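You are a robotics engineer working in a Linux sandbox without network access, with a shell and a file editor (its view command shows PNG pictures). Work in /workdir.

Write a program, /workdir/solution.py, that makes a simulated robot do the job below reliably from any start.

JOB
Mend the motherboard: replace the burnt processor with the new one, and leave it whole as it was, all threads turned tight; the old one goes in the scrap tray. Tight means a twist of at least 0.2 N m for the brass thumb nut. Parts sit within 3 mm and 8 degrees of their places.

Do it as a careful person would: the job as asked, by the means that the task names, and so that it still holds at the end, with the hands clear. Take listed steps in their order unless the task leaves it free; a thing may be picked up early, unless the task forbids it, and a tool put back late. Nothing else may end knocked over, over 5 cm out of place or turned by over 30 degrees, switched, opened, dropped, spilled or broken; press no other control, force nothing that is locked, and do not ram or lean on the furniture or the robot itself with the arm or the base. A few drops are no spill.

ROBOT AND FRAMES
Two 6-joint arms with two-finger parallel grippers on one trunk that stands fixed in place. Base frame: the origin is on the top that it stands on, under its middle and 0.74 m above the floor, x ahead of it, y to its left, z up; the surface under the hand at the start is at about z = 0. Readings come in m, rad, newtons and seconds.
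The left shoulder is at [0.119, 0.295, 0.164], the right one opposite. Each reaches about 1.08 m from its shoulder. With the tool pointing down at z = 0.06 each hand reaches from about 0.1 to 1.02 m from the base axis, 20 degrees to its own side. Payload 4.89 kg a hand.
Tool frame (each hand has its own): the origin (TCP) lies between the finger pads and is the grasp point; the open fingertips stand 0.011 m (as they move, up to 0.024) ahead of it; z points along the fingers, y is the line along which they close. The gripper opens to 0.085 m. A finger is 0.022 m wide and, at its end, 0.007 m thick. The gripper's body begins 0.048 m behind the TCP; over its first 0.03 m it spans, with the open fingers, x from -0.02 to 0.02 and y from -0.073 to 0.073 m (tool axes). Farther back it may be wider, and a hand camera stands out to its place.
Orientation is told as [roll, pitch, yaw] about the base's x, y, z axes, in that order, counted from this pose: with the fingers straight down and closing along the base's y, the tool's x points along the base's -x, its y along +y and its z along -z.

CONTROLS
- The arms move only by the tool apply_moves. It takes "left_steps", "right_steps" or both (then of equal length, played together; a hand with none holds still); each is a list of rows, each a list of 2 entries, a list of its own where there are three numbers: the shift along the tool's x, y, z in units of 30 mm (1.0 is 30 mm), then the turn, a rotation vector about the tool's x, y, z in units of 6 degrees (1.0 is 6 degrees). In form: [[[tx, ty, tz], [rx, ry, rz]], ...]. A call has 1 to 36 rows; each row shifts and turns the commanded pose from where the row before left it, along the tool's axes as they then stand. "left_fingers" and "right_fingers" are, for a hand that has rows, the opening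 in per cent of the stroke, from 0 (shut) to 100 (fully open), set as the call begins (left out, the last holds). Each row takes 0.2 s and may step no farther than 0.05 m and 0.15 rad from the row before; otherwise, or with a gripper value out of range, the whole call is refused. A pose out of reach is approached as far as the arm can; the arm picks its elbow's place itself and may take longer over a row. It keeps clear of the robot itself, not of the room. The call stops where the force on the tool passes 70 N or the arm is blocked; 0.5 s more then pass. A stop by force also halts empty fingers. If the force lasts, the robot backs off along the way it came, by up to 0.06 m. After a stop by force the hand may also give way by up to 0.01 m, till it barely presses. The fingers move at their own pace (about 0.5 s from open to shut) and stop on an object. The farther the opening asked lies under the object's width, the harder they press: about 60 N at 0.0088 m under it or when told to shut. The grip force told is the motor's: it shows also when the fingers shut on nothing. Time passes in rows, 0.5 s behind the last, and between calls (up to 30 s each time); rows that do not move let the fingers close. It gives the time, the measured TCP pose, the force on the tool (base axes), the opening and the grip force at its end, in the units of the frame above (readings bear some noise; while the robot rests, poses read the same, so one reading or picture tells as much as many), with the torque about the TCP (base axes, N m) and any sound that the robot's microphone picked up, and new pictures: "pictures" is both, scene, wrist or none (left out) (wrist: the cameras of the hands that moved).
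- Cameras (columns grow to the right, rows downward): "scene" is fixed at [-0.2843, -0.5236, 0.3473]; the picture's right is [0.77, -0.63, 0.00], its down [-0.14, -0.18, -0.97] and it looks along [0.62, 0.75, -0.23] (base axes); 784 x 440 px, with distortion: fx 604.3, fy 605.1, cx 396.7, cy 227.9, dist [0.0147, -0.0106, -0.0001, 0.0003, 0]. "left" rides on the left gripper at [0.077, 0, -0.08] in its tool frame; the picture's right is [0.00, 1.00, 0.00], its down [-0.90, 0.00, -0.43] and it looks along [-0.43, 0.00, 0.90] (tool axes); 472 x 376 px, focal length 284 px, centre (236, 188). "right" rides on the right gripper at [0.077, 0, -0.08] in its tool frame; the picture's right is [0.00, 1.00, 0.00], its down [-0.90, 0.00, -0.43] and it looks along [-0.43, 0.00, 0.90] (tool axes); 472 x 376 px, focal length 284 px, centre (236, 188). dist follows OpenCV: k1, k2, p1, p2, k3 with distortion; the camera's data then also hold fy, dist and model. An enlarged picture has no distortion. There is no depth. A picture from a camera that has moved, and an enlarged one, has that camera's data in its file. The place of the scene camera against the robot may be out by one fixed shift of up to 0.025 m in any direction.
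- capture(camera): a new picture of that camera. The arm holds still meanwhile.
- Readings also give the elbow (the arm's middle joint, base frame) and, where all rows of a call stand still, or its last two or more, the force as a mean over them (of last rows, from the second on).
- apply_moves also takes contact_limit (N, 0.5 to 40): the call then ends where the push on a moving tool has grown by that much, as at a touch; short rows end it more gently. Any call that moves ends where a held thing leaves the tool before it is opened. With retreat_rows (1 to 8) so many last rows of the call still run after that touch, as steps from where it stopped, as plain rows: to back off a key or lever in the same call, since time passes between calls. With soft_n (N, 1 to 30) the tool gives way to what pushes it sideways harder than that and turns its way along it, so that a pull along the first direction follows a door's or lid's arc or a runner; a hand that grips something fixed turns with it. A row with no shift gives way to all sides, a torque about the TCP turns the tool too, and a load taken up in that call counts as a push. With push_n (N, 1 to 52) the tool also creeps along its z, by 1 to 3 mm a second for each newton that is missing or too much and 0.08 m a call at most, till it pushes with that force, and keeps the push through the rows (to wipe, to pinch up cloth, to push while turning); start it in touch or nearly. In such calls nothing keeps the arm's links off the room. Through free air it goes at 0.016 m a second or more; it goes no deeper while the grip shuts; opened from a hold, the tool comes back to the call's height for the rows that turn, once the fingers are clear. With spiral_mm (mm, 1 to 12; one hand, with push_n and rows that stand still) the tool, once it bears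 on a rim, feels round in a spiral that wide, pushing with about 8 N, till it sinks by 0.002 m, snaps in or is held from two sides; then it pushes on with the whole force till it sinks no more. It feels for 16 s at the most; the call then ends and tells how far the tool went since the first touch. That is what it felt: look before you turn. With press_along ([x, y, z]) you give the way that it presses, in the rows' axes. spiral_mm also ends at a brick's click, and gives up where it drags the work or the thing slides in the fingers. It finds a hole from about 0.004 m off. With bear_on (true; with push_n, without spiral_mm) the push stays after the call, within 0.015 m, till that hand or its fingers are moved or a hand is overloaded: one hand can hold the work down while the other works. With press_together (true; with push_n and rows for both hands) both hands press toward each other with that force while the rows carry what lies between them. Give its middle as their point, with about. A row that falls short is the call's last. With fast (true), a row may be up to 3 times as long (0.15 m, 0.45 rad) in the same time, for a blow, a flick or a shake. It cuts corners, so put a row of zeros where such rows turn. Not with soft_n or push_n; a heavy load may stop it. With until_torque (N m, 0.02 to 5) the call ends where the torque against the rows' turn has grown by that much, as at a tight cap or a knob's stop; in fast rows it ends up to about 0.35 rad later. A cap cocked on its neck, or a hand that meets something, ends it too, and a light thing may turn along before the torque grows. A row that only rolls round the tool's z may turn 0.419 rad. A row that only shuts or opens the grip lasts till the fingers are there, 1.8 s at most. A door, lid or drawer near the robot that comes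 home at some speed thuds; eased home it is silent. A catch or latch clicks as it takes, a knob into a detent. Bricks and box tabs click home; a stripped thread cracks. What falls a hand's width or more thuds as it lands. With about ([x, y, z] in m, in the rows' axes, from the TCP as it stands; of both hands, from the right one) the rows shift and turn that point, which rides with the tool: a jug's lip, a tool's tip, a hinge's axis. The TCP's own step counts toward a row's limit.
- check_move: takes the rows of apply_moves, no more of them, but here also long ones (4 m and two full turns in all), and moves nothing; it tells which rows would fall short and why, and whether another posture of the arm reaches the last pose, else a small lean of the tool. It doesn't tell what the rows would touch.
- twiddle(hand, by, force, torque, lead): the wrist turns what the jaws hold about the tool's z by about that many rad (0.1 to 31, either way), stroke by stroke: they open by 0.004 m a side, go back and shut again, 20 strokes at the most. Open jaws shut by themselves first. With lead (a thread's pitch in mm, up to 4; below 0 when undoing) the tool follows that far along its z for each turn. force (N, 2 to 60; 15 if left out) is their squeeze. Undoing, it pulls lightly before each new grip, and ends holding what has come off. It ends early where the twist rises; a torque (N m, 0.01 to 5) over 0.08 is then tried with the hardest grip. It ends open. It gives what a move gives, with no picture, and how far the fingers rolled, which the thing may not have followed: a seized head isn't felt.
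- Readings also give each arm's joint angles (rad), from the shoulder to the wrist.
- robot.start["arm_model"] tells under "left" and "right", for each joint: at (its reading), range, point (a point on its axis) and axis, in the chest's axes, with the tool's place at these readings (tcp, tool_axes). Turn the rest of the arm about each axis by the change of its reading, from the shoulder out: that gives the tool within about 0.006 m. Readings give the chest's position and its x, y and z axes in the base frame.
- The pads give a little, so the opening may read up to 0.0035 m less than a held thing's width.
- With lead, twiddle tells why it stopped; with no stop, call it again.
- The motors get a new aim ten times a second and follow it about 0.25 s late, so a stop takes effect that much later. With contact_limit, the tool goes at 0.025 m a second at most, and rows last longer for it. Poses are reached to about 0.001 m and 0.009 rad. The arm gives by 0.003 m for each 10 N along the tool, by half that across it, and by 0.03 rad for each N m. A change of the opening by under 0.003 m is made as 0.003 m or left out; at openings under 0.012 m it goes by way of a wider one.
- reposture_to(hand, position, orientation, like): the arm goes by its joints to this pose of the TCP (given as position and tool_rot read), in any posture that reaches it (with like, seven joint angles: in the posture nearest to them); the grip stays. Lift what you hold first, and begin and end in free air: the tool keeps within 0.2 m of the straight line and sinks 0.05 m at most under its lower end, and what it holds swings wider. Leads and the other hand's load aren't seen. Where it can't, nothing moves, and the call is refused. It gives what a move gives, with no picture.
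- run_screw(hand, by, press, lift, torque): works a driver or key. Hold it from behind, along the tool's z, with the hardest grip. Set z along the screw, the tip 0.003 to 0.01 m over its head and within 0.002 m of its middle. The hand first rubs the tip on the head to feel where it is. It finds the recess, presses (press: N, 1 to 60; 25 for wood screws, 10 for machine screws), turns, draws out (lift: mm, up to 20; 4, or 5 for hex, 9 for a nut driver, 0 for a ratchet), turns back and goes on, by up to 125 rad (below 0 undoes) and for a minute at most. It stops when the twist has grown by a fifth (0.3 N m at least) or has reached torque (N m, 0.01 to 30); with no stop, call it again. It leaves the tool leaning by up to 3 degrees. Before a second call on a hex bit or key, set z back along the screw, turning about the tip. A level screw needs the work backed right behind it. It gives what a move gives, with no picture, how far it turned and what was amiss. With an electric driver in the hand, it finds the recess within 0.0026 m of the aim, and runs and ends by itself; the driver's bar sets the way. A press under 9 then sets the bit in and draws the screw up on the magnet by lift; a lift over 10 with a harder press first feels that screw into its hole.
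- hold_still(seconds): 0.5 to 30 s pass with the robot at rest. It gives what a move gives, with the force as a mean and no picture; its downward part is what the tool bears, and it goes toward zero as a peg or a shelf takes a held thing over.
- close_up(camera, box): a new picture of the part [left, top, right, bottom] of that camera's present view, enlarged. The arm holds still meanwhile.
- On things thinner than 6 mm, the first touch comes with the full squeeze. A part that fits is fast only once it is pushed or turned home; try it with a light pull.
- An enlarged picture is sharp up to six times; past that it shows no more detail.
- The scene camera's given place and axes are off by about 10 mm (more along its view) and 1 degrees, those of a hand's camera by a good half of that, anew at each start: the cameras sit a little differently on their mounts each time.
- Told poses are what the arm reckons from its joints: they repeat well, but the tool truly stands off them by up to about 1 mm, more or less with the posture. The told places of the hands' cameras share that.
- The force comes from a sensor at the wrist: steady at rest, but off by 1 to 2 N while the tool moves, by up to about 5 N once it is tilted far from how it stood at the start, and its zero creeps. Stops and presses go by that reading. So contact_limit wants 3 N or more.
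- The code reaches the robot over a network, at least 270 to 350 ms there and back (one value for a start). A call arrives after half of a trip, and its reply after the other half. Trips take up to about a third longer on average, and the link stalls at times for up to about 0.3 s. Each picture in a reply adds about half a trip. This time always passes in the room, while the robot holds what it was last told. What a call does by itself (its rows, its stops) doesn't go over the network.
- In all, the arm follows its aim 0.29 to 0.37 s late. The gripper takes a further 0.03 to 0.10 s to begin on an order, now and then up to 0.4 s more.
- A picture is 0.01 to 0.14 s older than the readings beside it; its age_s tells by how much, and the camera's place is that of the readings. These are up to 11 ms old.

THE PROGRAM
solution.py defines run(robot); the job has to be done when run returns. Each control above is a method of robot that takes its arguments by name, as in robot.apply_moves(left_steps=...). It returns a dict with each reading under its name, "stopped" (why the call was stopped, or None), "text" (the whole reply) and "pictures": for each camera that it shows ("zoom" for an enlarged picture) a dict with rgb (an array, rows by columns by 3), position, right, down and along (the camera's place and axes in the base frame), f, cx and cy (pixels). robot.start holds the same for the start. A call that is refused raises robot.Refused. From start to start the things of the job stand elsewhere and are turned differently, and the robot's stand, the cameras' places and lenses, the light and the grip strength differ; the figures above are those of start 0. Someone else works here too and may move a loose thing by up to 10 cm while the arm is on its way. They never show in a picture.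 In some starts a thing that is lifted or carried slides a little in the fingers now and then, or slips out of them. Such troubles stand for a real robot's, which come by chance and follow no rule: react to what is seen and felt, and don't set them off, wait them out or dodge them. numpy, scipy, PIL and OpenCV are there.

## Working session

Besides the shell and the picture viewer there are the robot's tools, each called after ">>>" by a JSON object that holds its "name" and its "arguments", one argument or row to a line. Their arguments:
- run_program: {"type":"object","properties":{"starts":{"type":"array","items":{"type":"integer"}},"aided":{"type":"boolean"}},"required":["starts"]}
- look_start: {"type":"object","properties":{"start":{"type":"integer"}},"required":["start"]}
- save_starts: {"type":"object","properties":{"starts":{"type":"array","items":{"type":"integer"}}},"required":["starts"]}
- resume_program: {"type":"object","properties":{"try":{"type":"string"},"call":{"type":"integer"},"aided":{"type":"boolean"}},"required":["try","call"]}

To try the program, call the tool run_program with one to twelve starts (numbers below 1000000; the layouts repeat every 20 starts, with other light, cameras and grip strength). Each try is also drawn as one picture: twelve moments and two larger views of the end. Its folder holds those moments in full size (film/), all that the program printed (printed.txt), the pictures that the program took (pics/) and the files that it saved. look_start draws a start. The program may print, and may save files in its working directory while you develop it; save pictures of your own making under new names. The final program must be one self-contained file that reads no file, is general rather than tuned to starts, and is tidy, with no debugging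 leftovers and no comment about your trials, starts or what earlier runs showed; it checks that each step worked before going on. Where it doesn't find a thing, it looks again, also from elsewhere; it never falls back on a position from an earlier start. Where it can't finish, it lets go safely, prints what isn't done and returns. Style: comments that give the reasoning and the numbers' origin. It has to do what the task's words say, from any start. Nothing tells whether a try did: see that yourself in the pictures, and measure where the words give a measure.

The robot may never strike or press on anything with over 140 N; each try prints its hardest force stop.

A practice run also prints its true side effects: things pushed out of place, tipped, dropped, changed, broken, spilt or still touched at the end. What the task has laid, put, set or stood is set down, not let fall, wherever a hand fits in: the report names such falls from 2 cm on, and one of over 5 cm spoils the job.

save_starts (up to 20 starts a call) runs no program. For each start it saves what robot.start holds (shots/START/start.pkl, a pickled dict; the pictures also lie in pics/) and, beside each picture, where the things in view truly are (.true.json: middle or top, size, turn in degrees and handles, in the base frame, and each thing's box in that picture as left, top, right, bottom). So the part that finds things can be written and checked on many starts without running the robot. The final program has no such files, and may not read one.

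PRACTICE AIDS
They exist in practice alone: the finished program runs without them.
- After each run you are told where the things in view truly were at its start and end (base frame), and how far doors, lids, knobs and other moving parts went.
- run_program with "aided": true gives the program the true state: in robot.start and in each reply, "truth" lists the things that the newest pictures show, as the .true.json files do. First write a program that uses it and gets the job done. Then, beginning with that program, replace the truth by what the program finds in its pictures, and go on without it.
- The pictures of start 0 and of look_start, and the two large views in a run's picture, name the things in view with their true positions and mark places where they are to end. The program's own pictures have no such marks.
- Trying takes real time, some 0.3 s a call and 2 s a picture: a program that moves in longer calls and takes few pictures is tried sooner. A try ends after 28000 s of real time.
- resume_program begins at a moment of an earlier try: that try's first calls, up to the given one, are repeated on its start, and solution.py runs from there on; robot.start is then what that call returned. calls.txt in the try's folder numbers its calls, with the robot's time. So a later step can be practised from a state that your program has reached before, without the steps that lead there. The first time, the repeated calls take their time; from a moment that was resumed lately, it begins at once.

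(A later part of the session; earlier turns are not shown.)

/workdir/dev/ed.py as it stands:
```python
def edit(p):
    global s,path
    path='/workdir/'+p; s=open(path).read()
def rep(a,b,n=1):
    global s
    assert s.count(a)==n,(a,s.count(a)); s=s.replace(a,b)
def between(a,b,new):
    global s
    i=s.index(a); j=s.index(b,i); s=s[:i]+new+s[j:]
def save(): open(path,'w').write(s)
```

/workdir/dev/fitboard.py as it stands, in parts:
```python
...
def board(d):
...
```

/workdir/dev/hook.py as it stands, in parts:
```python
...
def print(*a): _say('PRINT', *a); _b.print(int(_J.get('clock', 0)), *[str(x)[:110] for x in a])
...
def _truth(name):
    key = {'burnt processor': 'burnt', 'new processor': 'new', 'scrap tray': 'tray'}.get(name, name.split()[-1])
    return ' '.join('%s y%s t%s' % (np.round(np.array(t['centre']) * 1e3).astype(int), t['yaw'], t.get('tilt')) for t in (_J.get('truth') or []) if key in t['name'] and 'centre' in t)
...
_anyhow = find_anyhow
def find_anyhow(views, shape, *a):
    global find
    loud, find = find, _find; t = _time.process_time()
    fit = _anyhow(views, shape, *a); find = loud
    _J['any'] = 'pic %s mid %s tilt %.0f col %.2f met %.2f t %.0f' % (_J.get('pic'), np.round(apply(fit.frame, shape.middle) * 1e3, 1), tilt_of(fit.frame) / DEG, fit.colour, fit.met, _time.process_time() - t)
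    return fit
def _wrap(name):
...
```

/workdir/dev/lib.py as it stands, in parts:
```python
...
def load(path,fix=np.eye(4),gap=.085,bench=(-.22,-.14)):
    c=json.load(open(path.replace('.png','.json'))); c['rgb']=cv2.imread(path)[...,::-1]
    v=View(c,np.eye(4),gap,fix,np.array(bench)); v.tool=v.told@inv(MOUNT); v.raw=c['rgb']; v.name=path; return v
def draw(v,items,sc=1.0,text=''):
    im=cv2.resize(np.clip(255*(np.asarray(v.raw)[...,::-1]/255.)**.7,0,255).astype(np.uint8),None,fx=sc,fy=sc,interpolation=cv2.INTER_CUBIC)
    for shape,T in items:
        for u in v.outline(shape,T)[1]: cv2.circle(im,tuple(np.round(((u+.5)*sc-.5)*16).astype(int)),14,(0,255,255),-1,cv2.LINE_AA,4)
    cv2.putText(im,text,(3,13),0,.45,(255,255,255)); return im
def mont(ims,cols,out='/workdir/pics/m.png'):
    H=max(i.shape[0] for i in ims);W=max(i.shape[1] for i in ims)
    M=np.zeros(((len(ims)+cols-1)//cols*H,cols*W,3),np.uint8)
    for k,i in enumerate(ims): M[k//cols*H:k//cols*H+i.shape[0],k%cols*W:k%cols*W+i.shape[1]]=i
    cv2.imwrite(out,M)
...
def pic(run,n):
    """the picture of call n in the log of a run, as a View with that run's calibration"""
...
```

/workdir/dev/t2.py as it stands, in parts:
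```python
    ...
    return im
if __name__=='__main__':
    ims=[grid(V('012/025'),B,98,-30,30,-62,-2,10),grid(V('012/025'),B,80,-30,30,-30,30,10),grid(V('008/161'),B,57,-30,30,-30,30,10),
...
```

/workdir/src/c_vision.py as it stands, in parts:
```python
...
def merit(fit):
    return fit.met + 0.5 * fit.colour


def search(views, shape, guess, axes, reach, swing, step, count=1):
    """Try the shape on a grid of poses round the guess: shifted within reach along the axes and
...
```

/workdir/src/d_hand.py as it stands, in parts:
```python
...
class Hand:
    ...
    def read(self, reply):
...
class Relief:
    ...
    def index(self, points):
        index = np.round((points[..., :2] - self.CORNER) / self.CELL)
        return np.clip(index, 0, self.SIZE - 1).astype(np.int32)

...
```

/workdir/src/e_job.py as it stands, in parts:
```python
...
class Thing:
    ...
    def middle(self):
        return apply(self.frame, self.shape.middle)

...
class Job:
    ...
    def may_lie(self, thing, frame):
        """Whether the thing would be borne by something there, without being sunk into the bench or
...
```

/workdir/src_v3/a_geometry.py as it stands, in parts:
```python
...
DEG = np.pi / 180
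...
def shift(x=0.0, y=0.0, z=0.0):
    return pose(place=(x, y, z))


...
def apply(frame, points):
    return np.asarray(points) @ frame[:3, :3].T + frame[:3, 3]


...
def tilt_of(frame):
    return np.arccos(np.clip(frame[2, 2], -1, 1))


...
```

```bash
cd /workdir && cat dev/hook.py dev/drops.py dev/build.sh dev/lib.py dev/t9.py dev/lg.sh dev/raw.sh dev/show.py dev/ed.py
```

```text
# ======== development hook
import time as _time, traceback as _tb, builtins as _b
np.set_printoptions(precision=2, suppress=True, linewidth=200)
_log = open('log.txt', 'w'); _J = {}
def _say(*a):
    _log.write('%6.1f ' % _J.get('clock', 0) + ' '.join(map(str, a)) + '\n'); _log.flush()
def print(*a): _say('PRINT', *a); _b.print(int(_J.get('clock', 0)), *[str(x)[:110] for x in a])
def _six(T): return '%s%s' % (np.round(T[:3, 3] * 1e3, 1), np.round(rotation_vector(T) / DEG, 1))
class _Robot:
    def __init__(s, r): s.r = r; s.start = r.start; s.Refused = r.Refused; s.n = 0
    def __getattr__(s, name):
        def call(**kw):
            rep = getattr(s.r, name)(**kw); s.n += 1
            if name == 'check_move':
                if 'every row' not in rep['text']: _say('   check:', rep['text'][:130].replace('\n', ' '))
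                return rep
            _J['clock'] = rep.get('clock', _J.get('clock', 0))
            if rep.get('pictures'): _J['truth'] = rep.get('truth'); _J['pic'] = s.n
            if 'right_position' not in rep:
                _say('   #%d' % s.n, name, kw.get('box', ''), '')
                return rep
            extra = [l for l in rep['text'].split('\n') if not l.startswith(('clock', 'left_', 'right_', 'chest', 'head pan')) and 'joints allow' not in l]
            opts = {k: (round(v, 1) if isinstance(v, float) else v) for k, v in kw.items() if 'steps' not in k and k not in ('camera', 'hand')}
            _say('   #%d' % s.n, name[:5], len(kw.get('right_steps', [])) or '', opts or '', np.array(rep['right_position']) * 1e3, np.round(np.degrees(rep['right_tool_rot']), 1), 'F', rep['right_wrist_force'], 'Mz', rep['right_moment'][2], 'gap %.1f' % (rep['right_finger_gap'] * 1e3), rep['right_grasp_force'], '>> ' + ' / '.join(extra)[:400] if extra else '')
            return rep
        return call
def _truth(name):
    key = {'burnt processor': 'burnt', 'new processor': 'new', 'scrap tray': 'tray'}.get(name, name.split()[-1])
    return ' '.join('%s y%s t%s' % (np.round(np.array(t['centre']) * 1e3).astype(int), t['yaw'], t.get('tilt')) for t in (_J.get('truth') or []) if key in t['name'] and 'centre' in t)
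_find = find
def find(views, shape, guess, *a, **k):
    t = _time.process_time(); fit = _find(views, shape, guess, *a, **k)
    _say('      find pic', _J.get('pic'), _six(fit.frame), 'col %.2f met %.2f t %.1f' % (fit.colour, fit.met, _time.process_time() - t))
    return fit
_anyhow = find_anyhow
def find_anyhow(views, shape, *a):
    global find
    loud, find = find, _find; t = _time.process_time()
    fit = _anyhow(views, shape, *a); find = loud
    _J['any'] = 'pic %s mid %s tilt %.0f col %.2f met %.2f t %.0f' % (_J.get('pic'), np.round(apply(fit.frame, shape.middle) * 1e3, 1), tilt_of(fit.frame) / DEG, fit.colour, fit.met, _time.process_time() - t)
    return fit
def _wrap(name):
    f = getattr(Job, name)
    def g(self, *a, **k):
        th = a[0] if a and isinstance(a[0], Thing) else None
        if name not in ('check_grip', 'note_grip', 'see', 'nut_height', 'suspects', 'misfit', 'travel', 'inspect'): _say(name.upper(), th.name if th else '')
        before = getattr(th, 'grip', None)
        r = f(self, *a, **k)
        if name == 'see': _say('  SIGHT', th.name, r, _six(th.frame), 'T', _truth(th.name))
        if name == 'note_grip' and r: _say('  GRIP', th.name, _six(self.hand.tool @ th.grip), 'in tool', np.round(th.grip[:3, 3] * 1e3, 1), 'T', _truth(th.name))
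        if name == 'check_grip': _say('  HELD', th.name, None if r is None else 'change ' + _six(inv(before) @ th.grip) + ' middle ' + _six(r @ shift(*th.shape.middle)), 'T', _truth(th.name))
        if name == 'nut_height': _say('  NUT', r and round(r * 1e3, 2), 'T', _truth(th.name))
        if name == 'inspect': _say('  INSPECT', th.name, r, 'at', np.round(a[1] * 1e3), _J.get('any'), 'T', _truth(th.name))
        if name == 'suspects': _say('  SUSPECTS pic', _J.get('pic'), [np.round(p * 1e3).astype(int).tolist() for p in r], 'T', _truth(th.name))
        if name == 'misfit': _say('  MISFIT', th.name, round(r * 1e3, 2), _six(inv(th.seat) @ th.frame), 'T', _truth(th.name))
        if name == 'travel' and not r: _say('  PRINT no way to', _six(a[0] @ DOWN))
        if name == 'free_place': _say('  PLACE', _six(r))
        if name == 'calibrate': _say('  CAL', _six(self.eye.mount_error), _six(self.board.frame)); np.savez('cal.npz', e=self.eye.mount_error, b=self.board.frame, c=self.eye.bench_chroma)
        if name == 'survey': cv2.imwrite('map.png', np.dstack([self.bench.bare.reshape(self.bench.form) * 255, np.clip(self.bench.clearance.reshape(self.bench.form) * 1000, 0, 255), (self.bench.clearance.reshape(self.bench.form) == 0) * 255]).astype(np.uint8))
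        return r
    setattr(Job, name, g)
for _n in _WRAPPED if '_WRAPPED' in dir() else 'survey calibrate see locate pick note_grip check_grip set_down free_place take_off unscrew scrap offer push_home put_on nut_height set_right drag_out inspect suspects misfit travel screw_on twist_tight tighten withdraw'.split():
    if hasattr(Job, _n): _wrap(_n)
import pickle as _pk, os as _os
def _start_number(robot):
    for k in range(20):
        if np.allclose(_pk.load(open('/workdir/shots/%d/start.pkl' % k, 'rb'))['right_position'], robot.start['right_position'], atol=1e-3): return k
_run = run
def run(robot):
    try:
        _say(_os.getcwd(), _start_number(robot)); _J['start'] = _start_number(robot)
        (_dev if '_dev' in globals() else _run)(_Robot(robot))
    except Exception: _say(_tb.format_exc()); _b.print(_tb.format_exc()[-600:])
# drop what is carried, at random places on the way
_drop = {'count': {}, 'P': 0.5, 'MAX': 2}
_travel = Job.travel
def _travel2(self, goal, gap=None):
    hand, part = self.hand, self.hand.load
    rng = _drop.setdefault('rng', np.random.default_rng(_J['start'] + 1000 * _drop.get('SALT', 0)))
    if part and _drop['count'].get(part.name, 0) < _drop['MAX'] and rng.random() < _drop['P']:
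        path = next(filter(hand.can_follow, self.ways(goal, None)), None)
        if path is not None:
            _drop['count'][part.name] = _drop['count'].get(part.name, 0) + 1
            near = [k for k, T in enumerate(path) if self.relief(0.01).under(T[:3, 3]) > 0]
            k = rng.choice(near) if near and rng.random() < 0.7 else rng.integers(len(path))
            hand.follow(path[:k + 1]); _say('  PRINT DROP', part.name, _six(hand.tool @ part.grip))
            hand.release(hand.gap + 0.006); raise Dropped
    return _travel(self, goal, gap)
Job.travel = _travel2
#!/bin/bash
# build.sh [final | extra dev file]
cd /workdir; cat src/[a-z]_*.py > solution.py; [ "$1" = final ] || cat dev/hook.py $1 >> solution.py; python3 -c "import ast;ast.parse(open('solution.py').read())" && wc -l solution.py; python3 -m pyflakes solution.py 2>/dev/null | head
import sys, glob, json, pickle, time
exec(''.join(open('/workdir/src/'+f).read() for f in ('a_geometry.py','b_shapes.py','c_vision.py')))
np.set_printoptions(precision=4,suppress=True,linewidth=170)
MOUNT=pose(np.array([[0,1,0],[-0.9026,0,-0.4305],[-0.4305,0,0.9026]]).T,[0.077,0,-0.08])
def load(path,fix=np.eye(4),gap=.085,bench=(-.22,-.14)):
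    c=json.load(open(path.replace('.png','.json'))); c['rgb']=cv2.imread(path)[...,::-1]
    v=View(c,np.eye(4),gap,fix,np.array(bench)); v.tool=v.told@inv(MOUNT); v.raw=c['rgb']; v.name=path; return v
def draw(v,items,sc=1.0,text=''):
    im=cv2.resize(np.clip(255*(np.asarray(v.raw)[...,::-1]/255.)**.7,0,255).astype(np.uint8),None,fx=sc,fy=sc,interpolation=cv2.INTER_CUBIC)
    for shape,T in items:
        for u in v.outline(shape,T)[1]: cv2.circle(im,tuple(np.round(((u+.5)*sc-.5)*16).astype(int)),14,(0,255,255),-1,cv2.LINE_AA,4)
    cv2.putText(im,text,(3,13),0,.45,(255,255,255)); return im
def mont(ims,cols,out='/workdir/pics/m.png'):
    H=max(i.shape[0] for i in ims);W=max(i.shape[1] for i in ims)
    M=np.zeros(((len(ims)+cols-1)//cols*H,cols*W,3),np.uint8)
    for k,i in enumerate(ims): M[k//cols*H:k//cols*H+i.shape[0],k%cols*W:k%cols*W+i.shape[1]]=i
    cv2.imwrite(out,M)
def six(T): return '%s %s'%(np.round(T[:3,3]*1e3,2),np.round(rotation_vector(T)/DEG,2))
import re
def pic(run,n):
    """the picture of call n in the log of a run, as a View with that run's calibration"""
    d=glob.glob('/workdir/runs/%s*/'%run)[0]; calls=[]; gap=.085
    for l in open(d+'log.txt'):
        m=re.search(r' gap ([\d.]+)',l)
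        if m: gap=float(m[1])/1e3
        m=re.search(r'#(\d+) (capture|close_up)',l)
        if m: calls.append((int(m[1]),gap))
    files=sorted((f for f in glob.glob(d+'pics/*.png') if '/000_' not in f),key=lambda f:int(f.split('/')[-1].split('_')[0]))
    k=[c[0] for c in calls].index(n); cal=np.load(d+'cal.npz')
    v=load(files[k],cal['e'],calls[k][1],cal['c']); v.board=cal['b']
    try: v.truth=json.load(open(files[k].replace('.png','.true.json')))
    except Exception: v.truth=None
    return v
exec(open('/workdir/dev/lib.py').read())
S=dict(sink=(sink_shape(),np.pi),fan=(fan_shape(),np.pi),nut=(nut_shape(),0),bar=(bar_shape(),np.pi),old=(processor_shape('brown','olive'),2*np.pi),new=(processor_shape('grey','green'),2*np.pi))
ims=[]
for name,r,ns,place in (('sink','016_start6',(280,283,286),(.478,-.37,0)),('sink','016_start6',(310,313,316),(.462,-.39,0.01)),('fan','016_start4',(78,83,88),(.21,.22,0)),('nut','016_start4',(165,162),(.35,-.2,0))):
    vs=[pic(r,n) for n in ns]; t=time.process_time(); sh,per=S[name]
    f=find_anyhow(vs,sh,per,np.array(place)); print(name,six(f.frame),apply(f.frame,sh.middle),'tilt %.1f'%(tilt_of(f.frame)/DEG),'col %.2f met %.2f'%(f.colour,f.met),'t %.0f'%(time.process_time()-t))
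    for v in vs: ims.append(cv2.resize(draw(v,[(sh,f.frame)]),(590,470),interpolation=cv2.INTER_AREA))
mont(ims,3)
#!/bin/bash
# lg.sh rundir [from to]: the log without single calls
f=$(ls -d /workdir/runs/$1*/ | head -1); grep -v '^ *[0-9.]* *#\|find pic\|check:' $f/log.txt | awk -v a=${2:-0} -v b=${3:-99999} '($1+0>=a && $1+0<=b)' | sed 's/  */ /g; s/\[ /[/g' | cut -c1-${W:-190}
#!/bin/bash
f=$(ls -d /workdir/runs/$1*/ | head -1); awk -v a=${2:-0} -v b=${3:-99999} '($1+0>=a && $1+0<=b)' $f/log.txt | sed "s/  */ /g; s/\[ /[/g; s/'right_fingers'/f/; s/apply //" | cut -c1-${W:-200}
exec(open('/workdir/dev/lib.py').read())
# show.py cols scale run:n ...
ims=[]
for a in sys.argv[3:]:
    r,n=a.split(':'); v=pic(r,int(n)); im=draw(v,[],1,'')
    k=float(sys.argv[2])*472/im.shape[1]; im=cv2.resize(im,None,fx=k,fy=k,interpolation=cv2.INTER_AREA if k<1 else cv2.INTER_CUBIC); cv2.putText(im,a,(3,13),0,.45,(255,255,255)); ims.append(im)
mont(ims,int(sys.argv[1]))
def edit(p):
    global s,path
    path='/workdir/'+p; s=open(path).read()
def rep(a,b,n=1):
    global s
    assert s.count(a)==n,(a,s.count(a)); s=s.replace(a,b)
def between(a,b,new):
    global s
    i=s.index(a); j=s.index(b,i); s=s[:i]+new+s[j:]
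def save(): open(path,'w').write(s)
```

```bash
cd /workdir && python3 - <<'E'
exec(open('dev/ed.py').read())
edit('dev/hook.py')
between("def find_anyhow(views, shape, *a):","def _wrap(name):",'''def find_anyhow(views, shape, *a):
    t = _time.process_time()
    fits = _anyhow(views, shape, *a); fit = max(fits, key=merit)
    _J['any'] = 'pic %s best mid %s tilt %.0f col %.2f met %.2f t %.0f' % (_J.get('pic'), np.round(apply(fit.frame, shape.middle) * 1e3, 1), tilt_of(fit.frame) / DEG, fit.colour, fit.met, _time.process_time() - t)
    return fits
''')
rep("_J.get('any'), 'T', _truth(th.name))","_J.get('any'), 'took mid %s tilt %.0f' % (np.round(th.middle() * 1e3), tilt_of(th.frame) / DEG) if r else '', 'T', _truth(th.name))")
save()
E
dev/build.sh; (time timeout 550 python3 dev/mock.py 0) 2>&1 | tail -8; W=250 dev/lg.sh 019_start17 | grep -n 'INSPECT\|SUSP\|PRINT' | head -30
```

```text
2012 solution.py
740 The motherboard is mended.
743 done 743.8000000000139

real	0m1.927s
user	0m1.855s
sys	0m0.231s
22: 193.8 PRINT DROP first thumb nut [170.5 30.7 26.5][0. -0. 0.1]
23: 195.2 PRINT The first thumb nut has slipped out of the fingers.
25: 196.8 PRINT Looking for the first thumb nut.
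26: 200.7 SUSPECTS pic 110 [[202, 29, 0], [168, 234, 25], [160, 252, 0]] T 
27: 222.2 INSPECT first thumb nut True at [202. 29. -0.] pic 122 mid [202.4 28.7 3. ] tilt 1 col 0.93 met 0.71 t 4 T 
31: 234.8 PRINT Looking for the first thumb nut.
32: 240.8 SUSPECTS pic 130 [[203, 29, 0], [160, 238, 25]] T 
33: 262.1 INSPECT first thumb nut True at [203. 29. -0.] pic 142 mid [202.4 28.8 2.8] tilt 1 col 0.93 met 0.72 t 4 T 
35: 283.9 PRINT Looking for the first thumb nut.
36: 289.5 SUSPECTS pic 155 [[202, 29, 0], [161, 235, 25], [158, 255, 0]] T 
37: 311.0 INSPECT first thumb nut True at [202. 29. -0.] pic 167 mid [202.4 29.9 2.9] tilt 1 col 0.94 met 0.71 t 4 T 
39: 326.6 PRINT Looking for the first thumb nut.
40: 332.2 SUSPECTS pic 180 [[202, 30, 0], [160, 239, 25], [159, 261, 0]] T 
41: 353.9 INSPECT first thumb nut True at [202. 30. -0.] pic 192 mid [202.2 30.4 2.8] tilt 1 col 0.90 met 0.72 t 4 T 
43: 372.4 PRINT Looking for the first thumb nut.
44: 376.8 SUSPECTS pic 205 [[203, 31, 0], [152, 250, 0], [161, 234, 25]] T [165 200 73] y-90.0 t0 [203 31 8] y120.0 t180
45: 398.4 INSPECT first thumb nut True at [203. 31. -0.] pic 217 mid [203. 31.2 3.1] tilt 1 col 0.93 met 0.73 t 4 T [165 200 73] y-90.0 t0 [203 31 8] y120.0 t180
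47: 423.4 PRINT Looking for the first thumb nut.
48: 430.0 SUSPECTS pic 231 [[203, 31, 0], [160, 235, 25], [153, 258, 0]] T [165 200 73] y-90.0 t0 [203 31 8] y120.0 t180
49: 451.5 INSPECT first thumb nut True at [203. 31. -0.] pic 243 mid [203.4 31.5 2.5] tilt 0 col 0.90 met 0.71 t 5 T [165 200 73] y-90.0 t0 [203 31 8] y120.0 t180
51: 471.7 PRINT Looking for the first thumb nut.
52: 476.4 SUSPECTS pic 256 [[203, 31, 0], [161, 234, 25], [159, 261, 0]] T [165 200 73] y-90.0 t0 [203 31 8] y120.0 t180
53: 498.1 INSPECT first thumb nut True at [203. 31. -0.] pic 268 mid [203.3 31.4 2.7] tilt 1 col 0.91 met 0.72 t 5 T [165 200 73] y-90.0 t0 [203 31 8] y120.0 t180
55: 523.0 PRINT Looking for the first thumb nut.
56: 530.1 SUSPECTS pic 282 [[203, 31, 0], [160, 234, 25]] T 
57: 551.7 INSPECT first thumb nut True at [203. 31. -0.] pic 294 mid [203. 31.1 2.7] tilt 0 col 0.93 met 0.70 t 5 T 
59: 571.6 PRINT Looking for the first thumb nut.
60: 576.6 SUSPECTS pic 307 [[203, 31, 0], [160, 234, 25], [159, 261, 0]] T [165 200 73] y-90.0 t0 [203 31 8] y120.0 t180
61: 598.3 INSPECT first thumb nut True at [203. 31. -0.] pic 319 mid [203.2 31.4 3.2] tilt 0 col 0.92 met 0.73 t 5 T [165 200 73] y-90.0 t0 [203 31 8] y120.0 t180
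66: 625.2 PRINT DROP first thumb nut [205.6 23.2 13.3][-0.1 -0. -147.9]
```

```bash
cd /workdir && for s in 15 16 18; do echo == $s; W=230 dev/lg.sh 019_start$s | grep 'INSPECT\|PRINT' | head -70; done
```

```text
== 15
 333.6 PRINT DROP second thumb nut [176.3 224.4 93.5][0.4 0.2 0.1]
 334.9 PRINT The second thumb nut has slipped out of the fingers.
 336.5 PRINT Looking for the second thumb nut.
 359.6 INSPECT second thumb nut True at [177. 222. 25.] pic 194 mid [176.3 223.7 26.1] tilt 1 col 0.59 met 0.71 t 4 T [176 224 26] y-61.0 t0 [191 -1 8] y74.0 t0
 382.1 PRINT DROP second thumb nut [189.8 259.7 43.7][-0. 0. -45.2]
 383.5 PRINT The second thumb nut has slipped out of the fingers.
 385.1 PRINT Looking for the second thumb nut.
 395.0 PRINT no way to [190.1 327.3 320. ][0. 0. -30.]
 414.6 INSPECT second thumb nut True at [190. 327. 0.] pic 253 mid [190.1 326.8 8.3] tilt 1 col 1.00 met 0.80 t 5 T [190 327 8] y-54.0 t0 [191 -1 8] y74.0 t0
 472.3 PRINT DROP clamp bar [162. 96.5 106.2][-0.1 -0.1 -0.3]
 473.7 PRINT The clamp bar has slipped out of the fingers.
 475.3 PRINT Looking for the clamp bar.
 489.8 INSPECT clamp bar False at [64. 1. -0.] pic 253 mid [190.1 326.8 8.3] tilt 1 col 1.00 met 0.80 t 5 T [64 1 8] y-120.0 t177
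 515.0 INSPECT clamp bar True at [157. 147. 25.] pic 323 mid [161.7 155.3 23.5] tilt 88 col 0.58 met 0.77 t 5 T [64 1 8] y-120.0 t177
 515.0 PRINT Looking for the clamp bar.
 548.8 INSPECT clamp bar True at [147. 146. -0.] pic 339 mid [156.5 172.8 0.9] tilt 87 col 0.61 met 0.71 t 5 T [64 1 8] y-120.0 t177
 567.9 PRINT Looking for the clamp bar.
 595.1 INSPECT clamp bar True at [150. 156. -0.] pic 361 mid [156.1 159.7 16. ] tilt 86 col 0.61 met 0.62 t 4 T [64 1 8] y-120.0 t177
 615.3 PRINT Looking for the clamp bar.
 642.2 INSPECT clamp bar False at [177. 144. -0.] pic 383 mid [139.3 159.7 58.6] tilt 73 col 0.66 met 0.52 t 5 T [64 1 8] y-120.0 t177
 668.5 INSPECT clamp bar True at [154. 149. -0.] pic 395 mid [157.8 156.1 30.6] tilt 88 col 0.61 met 0.75 t 4 T [64 1 8] y-120.0 t177
 690.0 PRINT Looking for the clamp bar.
 719.2 INSPECT clamp bar True at [149. 144. -0.] pic 419 mid [154.2 164.1 20.5] tilt 91 col 0.57 met 0.67 t 5 T [64 1 8] y-120.0 t177
 740.1 PRINT Looking for the clamp bar.
 766.6 INSPECT clamp bar False at [97. 112. -0.] pic 441 mid [95. 97.7 77.1] tilt 90 col 0.66 met 0.46 t 4 T [64 1 8] y-120.0 t177
 788.6 INSPECT clamp bar True at [125. 170. 21.] pic 456 mid [152.4 149.6 14.7] tilt 80 col 0.60 met 0.77 t 4 T [64 1 8] y-120.0 t177
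 807.0 PRINT Looking for the clamp bar.
 833.3 INSPECT clamp bar False at [97. 101. -0.] pic 478 mid [95.1 91.3 93.7] tilt 90 col 0.65 met 0.50 t 4 T [64 1 8] y-120.0 t177
 859.3 INSPECT clamp bar False at [97. 121. -0.] pic 490 mid [94.2 93.4 74.6] tilt 89 col 0.70 met 0.46 t 4 T [64 1 8] y-120.0 t177
 881.2 INSPECT clamp bar True at [97. 148. -0.] pic 505 mid [115.1 115.9 66.5] tilt 68 col 0.63 met 0.60 t 5 T [64 1 8] y-120.0 t177
 902.4 PRINT Looking for the clamp bar.
 931.2 INSPECT clamp bar False at [96. 126. -0.] pic 529 mid [96.3 108. 83.5] tilt 88 col 0.63 met 0.44 t 4 T [64 1 8] y-120.0 t177
 957.2 INSPECT clamp bar False at [96. 105. 25.] pic 541 mid [115.1 101.6 79.2] tilt 76 col 0.61 met 0.54 t 4 T [64 1 8] y-120.0 t177
 978.8 INSPECT clamp bar True at [97. 146. -0.] pic 556 mid [117.7 142.1 80.1] tilt 104 col 0.61 met 0.66 t 4 T [64 1 8] y-120.0 t177
1000.3 PRINT Looking for the clamp bar.
1028.9 INSPECT clamp bar True at [96. 110. -0.] pic 580 mid [117. 118.7 84. ] tilt 106 col 0.63 met 0.59 t 4 T [64 1 8] y-120.0 t177
1050.5 PRINT Looking for the clamp bar.
1080.1 INSPECT clamp bar False at [97. 108. 25.] pic 615 mid [95.5 100.6 102.6] tilt 90 col 0.66 met 0.47 t 4 T [64 1 8] y-120.0 t177
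1101.6 INSPECT clamp bar True at [97. 150. -0.] pic 630 mid [124.4 128.2 83.9] tilt 109 col 0.58 met 0.69 t 4 T [64 1 8] y-120.0 t177
1123.1 PRINT Looking for the clamp bar.
1152.1 INSPECT clamp bar False at [96. 120. -0.] pic 654 mid [83.2 131. 93.9] tilt 73 col 0.68 met 0.42 t 4 T [64 1 8] y-120.0 t177
1178.2 INSPECT clamp bar False at [97. 99. 25.] pic 666 mid [96.1 103.3 96.2] tilt 88 col 0.65 met 0.46 t 4 T [64 1 8] y-120.0 t177
1203.8 INSPECT clamp bar False at [97. 140. 25.] pic 678 mid [95.9 106.2 103.3] tilt 90 col 0.71 met 0.44 t 4 T [64 1 8] y-120.0 t177
1230.0 INSPECT clamp bar False at [124. 128. 30.] pic 690 mid [103.6 112.6 81.7] tilt 96 col 0.66 met 0.48 t 4 T [64 1 8] y-120.0 t177
1251.7 INSPECT clamp bar False at [63. 1. 0.] pic 690 mid [103.6 112.6 81.7] tilt 96 col 0.66 met 0.48 t 4 T [64 1 8] y-120.0 t177
1279.1 INSPECT clamp bar False at [253. -66. -0.] pic 718 mid [252.3 -60.7 14. ] tilt 77 col 0.79 met 0.42 t 4 T [64 1 8] y-120.0 t177
1308.0 INSPECT clamp bar True at [53. -17. -0.] pic 741 mid [64. 0.7 8. ] tilt 4 col 0.73 met 0.70 t 4 T [64 1 8] y-120.0 t177
1330.8 PRINT no way to [72.3 0.7 50.8][31.3 -0. 177.3]
1330.8 PRINT Stopped: cannot reach the clamp bar. Not done: the clamp bar taken off; the heat sink taken off; the burnt processor laid in the scrap tray; the new processor put on; the heat sink put on; the clamp bar put on; the fi
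== 16
 184.2 PRINT DROP first thumb nut [162.9 9. 68.2][-0.4 0.1 -0.1]
 185.5 PRINT The first thumb nut has slipped out of the fingers.
 187.1 PRINT Looking for the first thumb nut.
 212.1 INSPECT first thumb nut False at [139. -113. -0.] pic 121 mid [139. -112.5 2.5] tilt 1 col 0.83 met 0.49 t 4 T 
 237.3 INSPECT first thumb nut False at [135. 133. -0.] pic 133 mid [130.7 140.2 4.3] tilt 71 col 0.36 met 0.42 t 4 T 
 262.9 INSPECT first thumb nut False at [138. 111. 25.] pic 145 mid [142.6 113.3 52.2] tilt 111 col 0.11 met 0.62 t 4 T 
 288.4 INSPECT first thumb nut False at [163. 9. 30.] pic 157 mid [153.7 20.5 18.3] tilt 89 col 0.31 met 0.59 t 4 T 
 317.6 INSPECT first thumb nut False at [144. 162. 25.] pic 175 mid [164.4 150.7 73.7] tilt 4 col 0.77 met 0.50 t 4 T 
 340.1 INSPECT first thumb nut False at [154. 181. 0.] pic 189 mid [165.2 149.9 49.6] tilt 83 col 0.63 met 0.31 t 5 T 
 358.0 INSPECT first thumb nut False at [135. 188. 0.] pic 201 mid [141.5 176.5 -15.8] tilt 92 col 0.27 met 0.57 t 3 T 
 394.4 INSPECT first thumb nut False at [173. 169. 0.] pic 221 mid [157.5 176.4 -12.6] tilt 89 col 0.31 met 0.28 t 5 T 
 420.3 INSPECT first thumb nut False at [191. 163. -0.] pic 233 mid [161. 152.1 50.5] tilt 70 col 0.41 met 0.39 t 4 T 
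 461.3 INSPECT first thumb nut True at [164. -127. 25.] pic 253 mid [139.3 -112.4 7.6] tilt 178 col 0.80 met 0.61 t 5 T 
 461.3 PRINT Looking for the first thumb nut.
 493.0 INSPECT first thumb nut False at [140. -113. -0.] pic 269 mid [139. -112.4 7.4] tilt 178 col 0.80 met 0.51 t 5 T 
 517.6 INSPECT first thumb nut False at [163. 188. 25.] pic 283 mid [163.4 154.2 72.2] tilt 67 col 0.72 met 0.37 t 5 T 
 542.9 INSPECT first thumb nut False at [125. 149. 0.] pic 295 mid [131.6 132.8 -4.3] tilt 105 col 0.43 met 0.38 t 5 T 
 576.1 INSPECT first thumb nut True at [153. -133. 25.] pic 311 mid [139.1 -112.2 2.3] tilt 1 col 0.82 met 0.61 t 5 T 
 595.8 PRINT Looking for the first thumb nut.
 620.9 INSPECT first thumb nut True at [139. -113. -0.] pic 336 mid [138.8 -112.4 7.6] tilt 179 col 0.81 met 0.55 t 5 T [165 150 73] y-90.0 t0 [139 -113 8] y171.0 t180
 658.3 PRINT Looking for the first thumb nut.
 683.2 INSPECT first thumb nut True at [311. -291. -0.] pic 366 mid [310.6 -290.2 13.3] tilt 91 col 0.89 met 0.58 t 5 T [165 150 73] y-90.0 t0 [310 -290 13] y-129.0 t90
 709.1 PRINT DROP first thumb nut [315.2 -294.9 31.1][44.1 -98.8 -98.6]
 710.5 PRINT The first thumb nut has slipped out of the fingers.
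 712.0 PRINT Looking for the first thumb nut.
 733.7 INSPECT first thumb nut True at [294. -277. -0.] pic 396 mid [294.7 -275.9 7.5] tilt 179 col 1.00 met 0.57 t 5 T [165 150 73] y-90.0 t0 [294 -276 8] y-146.0 t180
 733.7 PRINT Looking for the first thumb nut.
 764.2 INSPECT first thumb nut True at [294. -276. -0.] pic 412 mid [294.8 -275.9 7.4] tilt 179 col 1.00 met 0.57 t 4 T [165 150 73] y-90.0 t0 [294 -276 8] y-146.0 t180
 807.5 PRINT Looking for the first thumb nut.
 834.8 INSPECT first thumb nut True at [311. -292. -0.] pic 444 mid [311. -292.4 12.4] tilt 89 col 0.86 met 0.62 t 4 T [165 150 73] y-90.0 t0 [310 -293 13] y75.0 t90
 869.4 PRINT Looking for the first thumb nut.
 890.5 INSPECT first thumb nut True at [309. -290. -0.] pic 477 mid [309. -289.6 13.5] tilt 90 col 0.85 met 0.62 t 4 T [165 150 73] y-90.0 t0 [308 -290 13] y29.0 t90
 920.6 PRINT Looking for the first thumb nut.
 947.7 INSPECT first thumb nut True at [309. -290. -0.] pic 507 mid [309.9 -289.3 7.4] tilt 2 col 1.00 met 0.62 t 5 T [165 150 73] y-90.0 t0 [309 -289 8] y51.0 t0
1149.1 PRINT DROP heat sink [204. -26.5 39.5][-0. 0. -0.3]
1150.5 PRINT The heat sink has slipped out of the fingers.
1152.0 PRINT Looking for the heat sink.
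1180.1 INSPECT heat sink True at [205. -43. -0.] pic 634 mid [201.2 -29.6 21. ] tilt 34 col 0.61 met 0.60 t 12 T [202 -28 16] y-95.0 t6
1180.1 PRINT Looking for the heat sink.
1221.7 INSPECT heat sink True at [204. -43. 25.] pic 650 mid [201.7 -27.2 14.1] tilt 128 col 0.60 met 0.61 t 11 T [202 -28 16] y-95.0 t6
1247.6 PRINT Looking for the heat sink.
1276.0 INSPECT heat sink True at [207. -30. -0.] pic 672 mid [207.1 -33. 8.7] tilt 61 col 0.55 met 0.64 t 11 T [205 -31 16] y-95.0 t6
1303.8 PRINT Looking for the heat sink.
1334.1 INSPECT heat sink True at [203. -47. 25.] pic 696 mid [202.4 -34.5 18.7] tilt 48 col 0.71 met 0.63 t 11 T [203 -32 16] y-100.0 t6
1363.3 PRINT DROP heat sink [259.5 -179.1 36.9][-1. 40.2 -162.5]
1364.9 PRINT The heat sink has slipped out of the fingers.
1366.5 PRINT Looking for the heat sink.
1395.0 INSPECT heat sink True at [260. -190. -0.] pic 724 mid [258.3 -191.9 20.8] tilt 6 col 0.85 met 0.67 t 11 T [259 -191 17] y-96.0 t0
1395.0 PRINT Looking for the heat sink.
1436.3 INSPECT heat sink True at [260. -191. -0.] pic 740 mid [258.6 -191.2 18.2] tilt 3 col 0.86 met 0.72 t 11 T [259 -191 17] y-96.0 t0
1622.4 PRINT Looking for the heat sink.
1648.2 INSPECT heat sink True at [387. -357. -0.] pic 863 mid [387.5 -357.4 12.5] tilt 2 col 0.91 met 0.77 t 12 T [387 -357 13] y-46.0 t0
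1709.8 PRINT Looking for the heat sink.
1734.6 INSPECT heat sink True at [530. -255. -0.] pic 899 mid [529.6 -254.2 14.2] tilt 5 col 0.81 met 0.67 t 12 T [529 -254 13] y-90.0 t0
1766.3 PRINT Looking for the heat sink.
1795.2 INSPECT heat sink True at [531. -301. -0.] pic 928 mid [530.6 -300.2 13.8] tilt 4 col 0.79 met 0.68 t 12 T [530 -300 13] y-92.0 t0
1828.9 PRINT Looking for the heat sink.
1857.3 INSPECT heat sink True at [531. -341. -0.] pic 957 mid [530.5 -339.9 14.3] tilt 2 col 0.90 met 0.70 t 12 T [530 -341 13] y-95.0 t0
1916.5 PRINT Looking for the heat sink.
1951.0 INSPECT heat sink True at [335. -391. 0.] pic 993 mid [334.2 -389.7 12.7] tilt 1 col 0.88 met 0.74 t 12 T [334 -390 13] y0.0 t0
2043.1 PRINT Looking for the heat sink.
2069.3 INSPECT heat sink True at [436. -346. -0.] pic 1051 mid [436.6 -347.1 12.7] tilt 3 col 0.88 met 0.76 t 13 T [435 -346 13] y-45.0 t0
2175.2 PRINT Looking for the heat sink.
2199.7 INSPECT heat sink True at [490. -324. -0.] pic 1110 mid [487.8 -323.2 17.1] tilt 8 col 0.74 met 0.65 t 11 T [489 -324 13] y-90.0 t0
2231.4 PRINT Looking for the heat sink.
2259.4 INSPECT heat sink True at [530. -339. -0.] pic 1139 mid [529.8 -338.8 16.7] tilt 6 col 0.80 met 0.67 t 11 T [529 -339 13] y-93.0 t0
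2289.9 PRINT Looking for the heat sink.
2317.8 INSPECT heat sink True at [531. -380. -0.] pic 1168 mid [530.1 -379.8 14. ] tilt 4 col 0.80 met 0.69 t 9 T [530 -380 13] y-91.0 t0
2346.8 PRINT Looking for the heat sink.
2377.7 INSPECT heat sink True at [530. -421. -0.] pic 1197 mid [530.2 -419.6 13.5] tilt 0 col 0.93 met 0.67 t 11 T [530 -420 13] y-93.0 t0
== 18
 82.5 PRINT DROP fan [159.2 129.6 17.5][-0. 0.3 0.1]
 83.9 PRINT The fan has slipped out of the fingers.
 85.5 PRINT Looking for the fan.
 112.8 INSPECT fan True at [160. 130. -0.] pic 70 mid [159.9 130.4 14.7] tilt 0 col 0.66 met 0.81 t 6 T [160 130 15] y-90.0 t0
 138.0 PRINT DROP fan [160.5 130.1 17.6][-0. -0. 0.1]
 139.4 PRINT The fan has slipped out of the fingers.
 141.1 PRINT Looking for the fan.
 168.2 INSPECT fan True at [160. 130. -0.] pic 103 mid [160. 130.3 15. ] tilt 0 col 0.62 met 0.81 t 5 T [160 130 15] y-89.0 t0
 450.8 PRINT The clamp bar has slipped out of the fingers.
 452.4 PRINT Looking for the clamp bar.
 480.4 INSPECT clamp bar True at [212. -180. 0.] pic 266 mid [211.7 -179.1 8.5] tilt 13 col 0.99 met 0.76 t 4 T [212 -180 8] y-150.0 t175
 480.4 PRINT Looking for the clamp bar.
 514.9 INSPECT clamp bar True at [212. -180. 0.] pic 282 mid [211.7 -179.2 8.1] tilt 8 col 0.98 met 0.76 t 5 T [212 -180 8] y-150.0 t175
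 551.2 PRINT Looking for the clamp bar.
 578.0 INSPECT clamp bar True at [380. -371. -0.] pic 314 mid [379.5 -370.8 5. ] tilt 2 col 0.97 met 0.76 t 5 T [380 -371 5] y-104.0 t180
 604.6 PRINT DROP clamp bar [379.6 -369.8 18.3][0. -0. -13.6]
 606.0 PRINT The clamp bar has slipped out of the fingers.
 607.6 PRINT Looking for the clamp bar.
 634.2 INSPECT clamp bar True at [380. -370. -0.] pic 344 mid [379.4 -369.9 5.1] tilt 1 col 0.95 met 0.77 t 5 T [379 -370 5] y-104.0 t180
 664.2 PRINT DROP clamp bar [379.9 -369.6 17.1][0. 0. -13.5]
 665.6 PRINT The clamp bar has slipped out of the fingers.
 667.3 PRINT Looking for the clamp bar.
 694.1 INSPECT clamp bar True at [379. -369. -0.] pic 378 mid [378.4 -369.5 5.1] tilt 1 col 0.95 met 0.75 t 5 T 
 756.2 PRINT DROP heat sink [214.9 -145.4 53. ][-0. -0.4 0.2]
 757.7 PRINT The heat sink has slipped out of the fingers.
 759.3 PRINT Looking for the heat sink.
 789.2 INSPECT heat sink True at [205. -209. -0.] pic 434 mid [205. -208.2 13.6] tilt 1 col 0.83 met 0.83 t 12 T [205 -209 13] y-6.0 t0
 870.0 PRINT Looking for the burnt processor.
 898.9 INSPECT burnt processor True at [165. -50. 25.] pic 489 mid [164.7 -49.7 28.9] tilt 1 col 0.93 met 0.75 t 3 T [165 -50 29] y-90.0 t0
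 985.6 PRINT The new processor has slipped out of the fingers.
 987.3 PRINT Looking for the new processor.
1015.2 INSPECT new processor False at [165. -49. 25.] pic 569 mid [164.7 -48.7 24.7] tilt 9 col 0.62 met 0.57 t 3 T [43 -175 19] y-125.0 t0
1041.1 INSPECT new processor True at [40. -175. 0.] pic 581 mid [43. -175. 18.3] tilt 2 col 0.95 met 0.83 t 3 T [43 -175 19] y-125.0 t0
1267.3 PRINT DROP first thumb nut [169.3 -116.1 106.8][0.2 -0.3 0. ]
1269.3 PRINT The first thumb nut has slipped out of the fingers.
1270.9 PRINT Looking for the first thumb nut.
1298.5 INSPECT first thumb nut False at [207. 198. 25.] pic 736 mid [210.2 229.4 8.1] tilt 1 col 1.00 met 0.84 t 4 T [211 229 8] y70.0 t0 [688 -623 13] y66.0 t111
1326.0 INSPECT first thumb nut False at [169. -116. 30.] pic 748 mid [154.1 -129.7 19. ] tilt 92 col 0.25 met 0.57 t 4 T [211 229 8] y70.0 t0 [688 -623 13] y66.0 t111
1371.0 INSPECT first thumb nut False at [267. -331. 0.] pic 772 mid [264.3 -326.8 2.8] tilt 75 col 0.62 met 0.35 t 4 T [211 229 8] y70.0 t0 [688 -623 13] y66.0 t111
1417.6 INSPECT first thumb nut False at [291. -335. 25.] pic 793 mid [264.1 -327.5 0.7] tilt 76 col 0.62 met 0.39 t 5 T [211 229 8] y70.0 t0 [688 -623 13] y66.0 t111
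1469.3 INSPECT first thumb nut False at [274. -355. 25.] pic 817 mid [263.9 -327. 2.2] tilt 73 col 0.59 met 0.37 t 4 T [211 229 8] y70.0 t0 [688 -623 13] y66.0 t111
1487.9 PRINT no way to [687.9 -613.7 320. ][0. 0. 90.]
1493.5 PRINT no way to [687.9 -613.7 320. ][0. 0. -30.]
1497.3 PRINT no way to [687.9 -613.7 320. ][0. 0. 180.]
1500.3 PRINT no way to [687.9 -613.7 320. ][0. 0. -90.]
1504.7 PRINT no way to [687.9 -613.7 320. ][0. 0. 30.]
1508.4 PRINT no way to [687.9 -613.7 320. ][0. 0. 135.]
1508.4 INSPECT first thumb nut False at [688. -614. -0.] pic 817 mid [263.9 -327. 2.2] tilt 73 col 0.59 met 0.37 t 4 T [211 229 8] y70.0 t0 [688 -623 13] y66.0 t111
1517.5 PRINT no way to [150. -100. 250.][0. 0. 0.]
1542.2 INSPECT first thumb nut False at [262. -324. -0.] pic 858 mid [264.8 -325.1 3.7] tilt 80 col 0.59 met 0.38 t 5 T [211 229 8] y70.0 t0 [688 -623 13] y66.0 t111
1567.9 INSPECT first thumb nut False at [256. -300. 25.] pic 870 mid [263.2 -316.6 1. ] tilt 96 col 0.57 met 0.39 t 5 T [211 229 8] y70.0 t0 [688 -623 13] y66.0 t111
1597.6 INSPECT first thumb nut True at [169. -116. 30.] pic 882 mid [154. -129.6 18.5] tilt 92 col 0.38 met 0.55 t 5 T [211 229 8] y70.0 t0 [688 -623 13] y66.0 t111
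1616.8 PRINT Looking for the first thumb nut.
1644.1 INSPECT first thumb nut False at [130. -16. -0.] pic 904 mid [129.5 -11.7 4.4] tilt 73 col 0.35 met 0.35 t 5 T [211 229 8] y70.0 t0 [688 -623 13] y66.0 t111
1678.4 INSPECT first thumb nut False at [94. 3. 0.] pic 932 mid [125.2 -12.4 5.8] tilt 97 col 0.49 met 0.37 t 5 T [211 229 8] y70.0 t0 [688 -623 13] y66.0 t111
1706.2 INSPECT first thumb nut False at [104. -18. 25.] pic 944 mid [128.8 -14. 3.9] tilt 78 col 0.42 met 0.39 t 5 T [211 229 8] y70.0 t0 [688 -623 13] y66.0 t111
1733.2 INSPECT first thumb nut False at [148. -159. 19.] pic 956 mid [154.5 -129.1 19.2] tilt 89 col 0.28 met 0.59 t 5 T [211 229 8] y70.0 t0 [688 -623 13] y66.0 t111
1768.0 INSPECT first thumb nut False at [207. 206. 25.] pic 972 mid [210.2 229.7 7.8] tilt 1 col 0.99 met 0.82 t 4 T [211 229 8] y70.0 t0 [688 -623 13] y66.0 t111
1799.5 INSPECT first thumb nut False at [268. -333. -0.] pic 988 mid [263.3 -319.2 -5.5] tilt 100 col 0.59 met 0.38 t 5 T [211 229 8] y70.0 t0 [688 -623 13] y66.0 t111
1843.0 INSPECT first thumb nut False at [274. -353. 25.] pic 1008 mid [264.1 -329. -1.6] tilt 68 col 0.68 met 0.33 t 5 T [211 229 8] y70.0 t0 [688 -623 13] y66.0 t111
1889.1 PRINT no way to [693.1 -621.5 320. ][0. 0. 90.]
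1892.7 PRINT no way to [693.1 -621.5 320. ][0. 0. -30.]
1898.4 PRINT no way to [693.1 -621.5 320. ][0. 0. 180.]
1901.5 PRINT no way to [693.1 -621.5 320. ][0. 0. -90.]
1905.9 PRINT no way to [693.1 -621.5 320. ][0. 0. 30.]
1909.7 PRINT no way to [693.1 -621.5 320. ][0. 0. 135.]
1909.7 INSPECT first thumb nut False at [693. -622. -0.] pic 1008 mid [264.1 -329. -1.6] tilt 68 col 0.68 met 0.33 t 5 T [211 229 8] y70.0 t0 [688 -623 13] y66.0 t111
1912.9 PRINT no way to [673.2 -611.6 320. ][0. 0. 90.]
1918.7 PRINT no way to [673.2 -611.6 320. ][0. 0. -30.]
1921.0 PRINT no way to [673.2 -611.6 320. ][0. 0. 180.]
```

```bash
cd /workdir && cat > dev/t10.py <<'E'
exec(open('/workdir/dev/lib.py').read())
exec(open('/workdir/src/d_hand.py').read()); exec(open('/workdir/src/e_job.py').read())
class R0:
    def __init__(s,k): s.start=pickle.load(open('/workdir/shots/%d/start.pkl'%k,'rb'))
def job_for(k,board):
    j=Job(R0(k)); j.board.frame=board
    j.tray.frame=shift(0.8,0.8); j.pad.frame=shift(0.8,0.8)
    for p in j.parts: p.seat=p.frame=board@p.in_board
    return j
def pics_before(run,n,count=3):
    d=glob.glob('/workdir/runs/%s*/'%run)[0]
    c=[int(m[1]) for l in open(d+'log.txt') for m in [re.search(r'#(\d+) close_up',l)] if m]
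    i=c.index(n); return c[i-count+1:i+1]
def test(name,r,n,place,away=()):
    vs=[pic(r,m) for m in pics_before(r,n)]; t=time.process_time(); j=job_for(int(r.split('start')[1])%20,vs[0].board)
    th=j.nuts[0] if name=='nut' else getattr(j,name); th.doubtful=True
    for a in ('fan',)+tuple(away):
        for p in (j.nuts if a=='nuts' else [getattr(j,a)]):
            if p is not th: p.frame=shift(0.8,0.8)
    fits=sorted(find_anyhow(vs,th.shape,th.period,np.array(place)*1e-3),key=merit,reverse=True)
    print(name,r,n,'t %.0f'%(time.process_time()-t)); shown=None
    for f in fits[:5]:
        ok=j.may_lie(th,f.frame)
        if ok and shown is None: shown=f
        print('   ',np.round(apply(f.frame,th.shape.middle)*1e3,1),'tilt %.1f'%(tilt_of(f.frame)/DEG),'col %.2f met %.2f merit %.2f'%(f.colour,f.met,merit(f)),ok)
    return [cv2.resize(draw(v,[(th.shape,(shown or fits[0]).frame)]),(472,376),interpolation=cv2.INTER_AREA) for v in vs]
if __name__=='__main__':
    ims=[]
    for a in (('nut','019_start17',122,(202,29,0)),('bar','019_start15',323,(157,147,25),('nuts',)),('sink','019_start16',634,(205,-43,0),('nuts','bar')),('nut','019_start16',121,(139,-113,0)),('bar','019_start15',741,(53,-17,0),('nuts',)),('new','019_start18',569,(165,-49,25),('nuts','bar','sink','old'))):
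        ims+=test(*a)
    mont(ims,3)
E
python3 dev/t10.py
```

```text
nut 019_start17 122 t 8
    [202.5  28.8   3. ] tilt 0.0 col 0.93 met 0.75 merit 1.21 False
    [202.5  28.8   3. ] tilt 0.0 col 0.93 met 0.75 merit 1.21 False
    [202.5  28.8   8. ] tilt 180.0 col 0.93 met 0.74 merit 1.20 True
    [202.5  28.8   8. ] tilt 180.0 col 0.93 met 0.74 merit 1.20 True
    [202.5  28.8   3. ] tilt 0.0 col 0.93 met 0.74 merit 1.20 False
bar 019_start15 323 t 6
    [142.  151.8 101.9] tilt 109.4 col 0.20 met 0.60 merit 0.70 True
    [157.8 136.9 125. ] tilt 90.1 col 0.35 met 0.47 merit 0.64 False
    [139.7 150.4 103.6] tilt 72.2 col 0.19 met 0.53 merit 0.62 True
    [165.8 149.3   9.7] tilt 0.0 col -0.01 met 0.62 merit 0.61 False
    [165.8 149.3   9.7] tilt 0.0 col -0.01 met 0.62 merit 0.61 False
sink 019_start16 634 t 17
    [201.7 -29.1  18.8] tilt 0.0 col 0.49 met 0.72 merit 0.96 True
    [201.7 -28.2  17.5] tilt 0.0 col 0.48 met 0.71 merit 0.95 True
    [201.2 -37.5   6. ] tilt 90.0 col 0.70 met 0.60 merit 0.95 False
    [204.9 -33.4   5.8] tilt 90.0 col 0.68 met 0.60 merit 0.94 False
    [200.6 -41.3   9.3] tilt 90.0 col 0.72 met 0.54 merit 0.90 False
nut 019_start16 121 t 9
    [ 139.  -112.6    2.7] tilt 0.0 col 0.82 met 0.53 merit 0.94 False
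    [ 139.1 -112.5    7.5] tilt 180.0 col 0.80 met 0.54 merit 0.94 True
    [ 139.1 -112.5    7.5] tilt 180.0 col 0.80 met 0.54 merit 0.94 True
    [ 139.1 -112.5    7.4] tilt 180.0 col 0.81 met 0.53 merit 0.94 True
    [ 139.1 -112.5    7.4] tilt 180.0 col 0.81 met 0.53 merit 0.94 True
bar 019_start15 741 t 6
    [64.   0.7  8. ] tilt 3.8 col 0.73 met 0.70 merit 1.07 True
    [64.1  0.7  8. ] tilt 3.5 col 0.73 met 0.70 merit 1.07 True
    [64.6  0.7  8.7] tilt 0.1 col 0.72 met 0.66 merit 1.02 True
    [64.6  0.7  8.7] tilt 0.1 col 0.72 met 0.66 merit 1.02 True
    [63.9  1.1  6.8] tilt 0.1 col 0.70 met 0.65 merit 1.00 True
new 019_start18 569 t 4
    [165.  -49.9  23.8] tilt 0.0 col 0.55 met 0.62 merit 0.90 False
    [165.  -49.9  23.8] tilt 0.0 col 0.55 met 0.62 merit 0.90 False
    [164.1 -50.1  25.1] tilt 6.4 col 0.62 met 0.58 merit 0.89 False
    [164.1 -50.1  25.1] tilt 6.4 col 0.62 met 0.58 merit 0.89 False
    [165.  -49.7  23.9] tilt 0.7 col 0.60 met 0.57 merit 0.87 False
```

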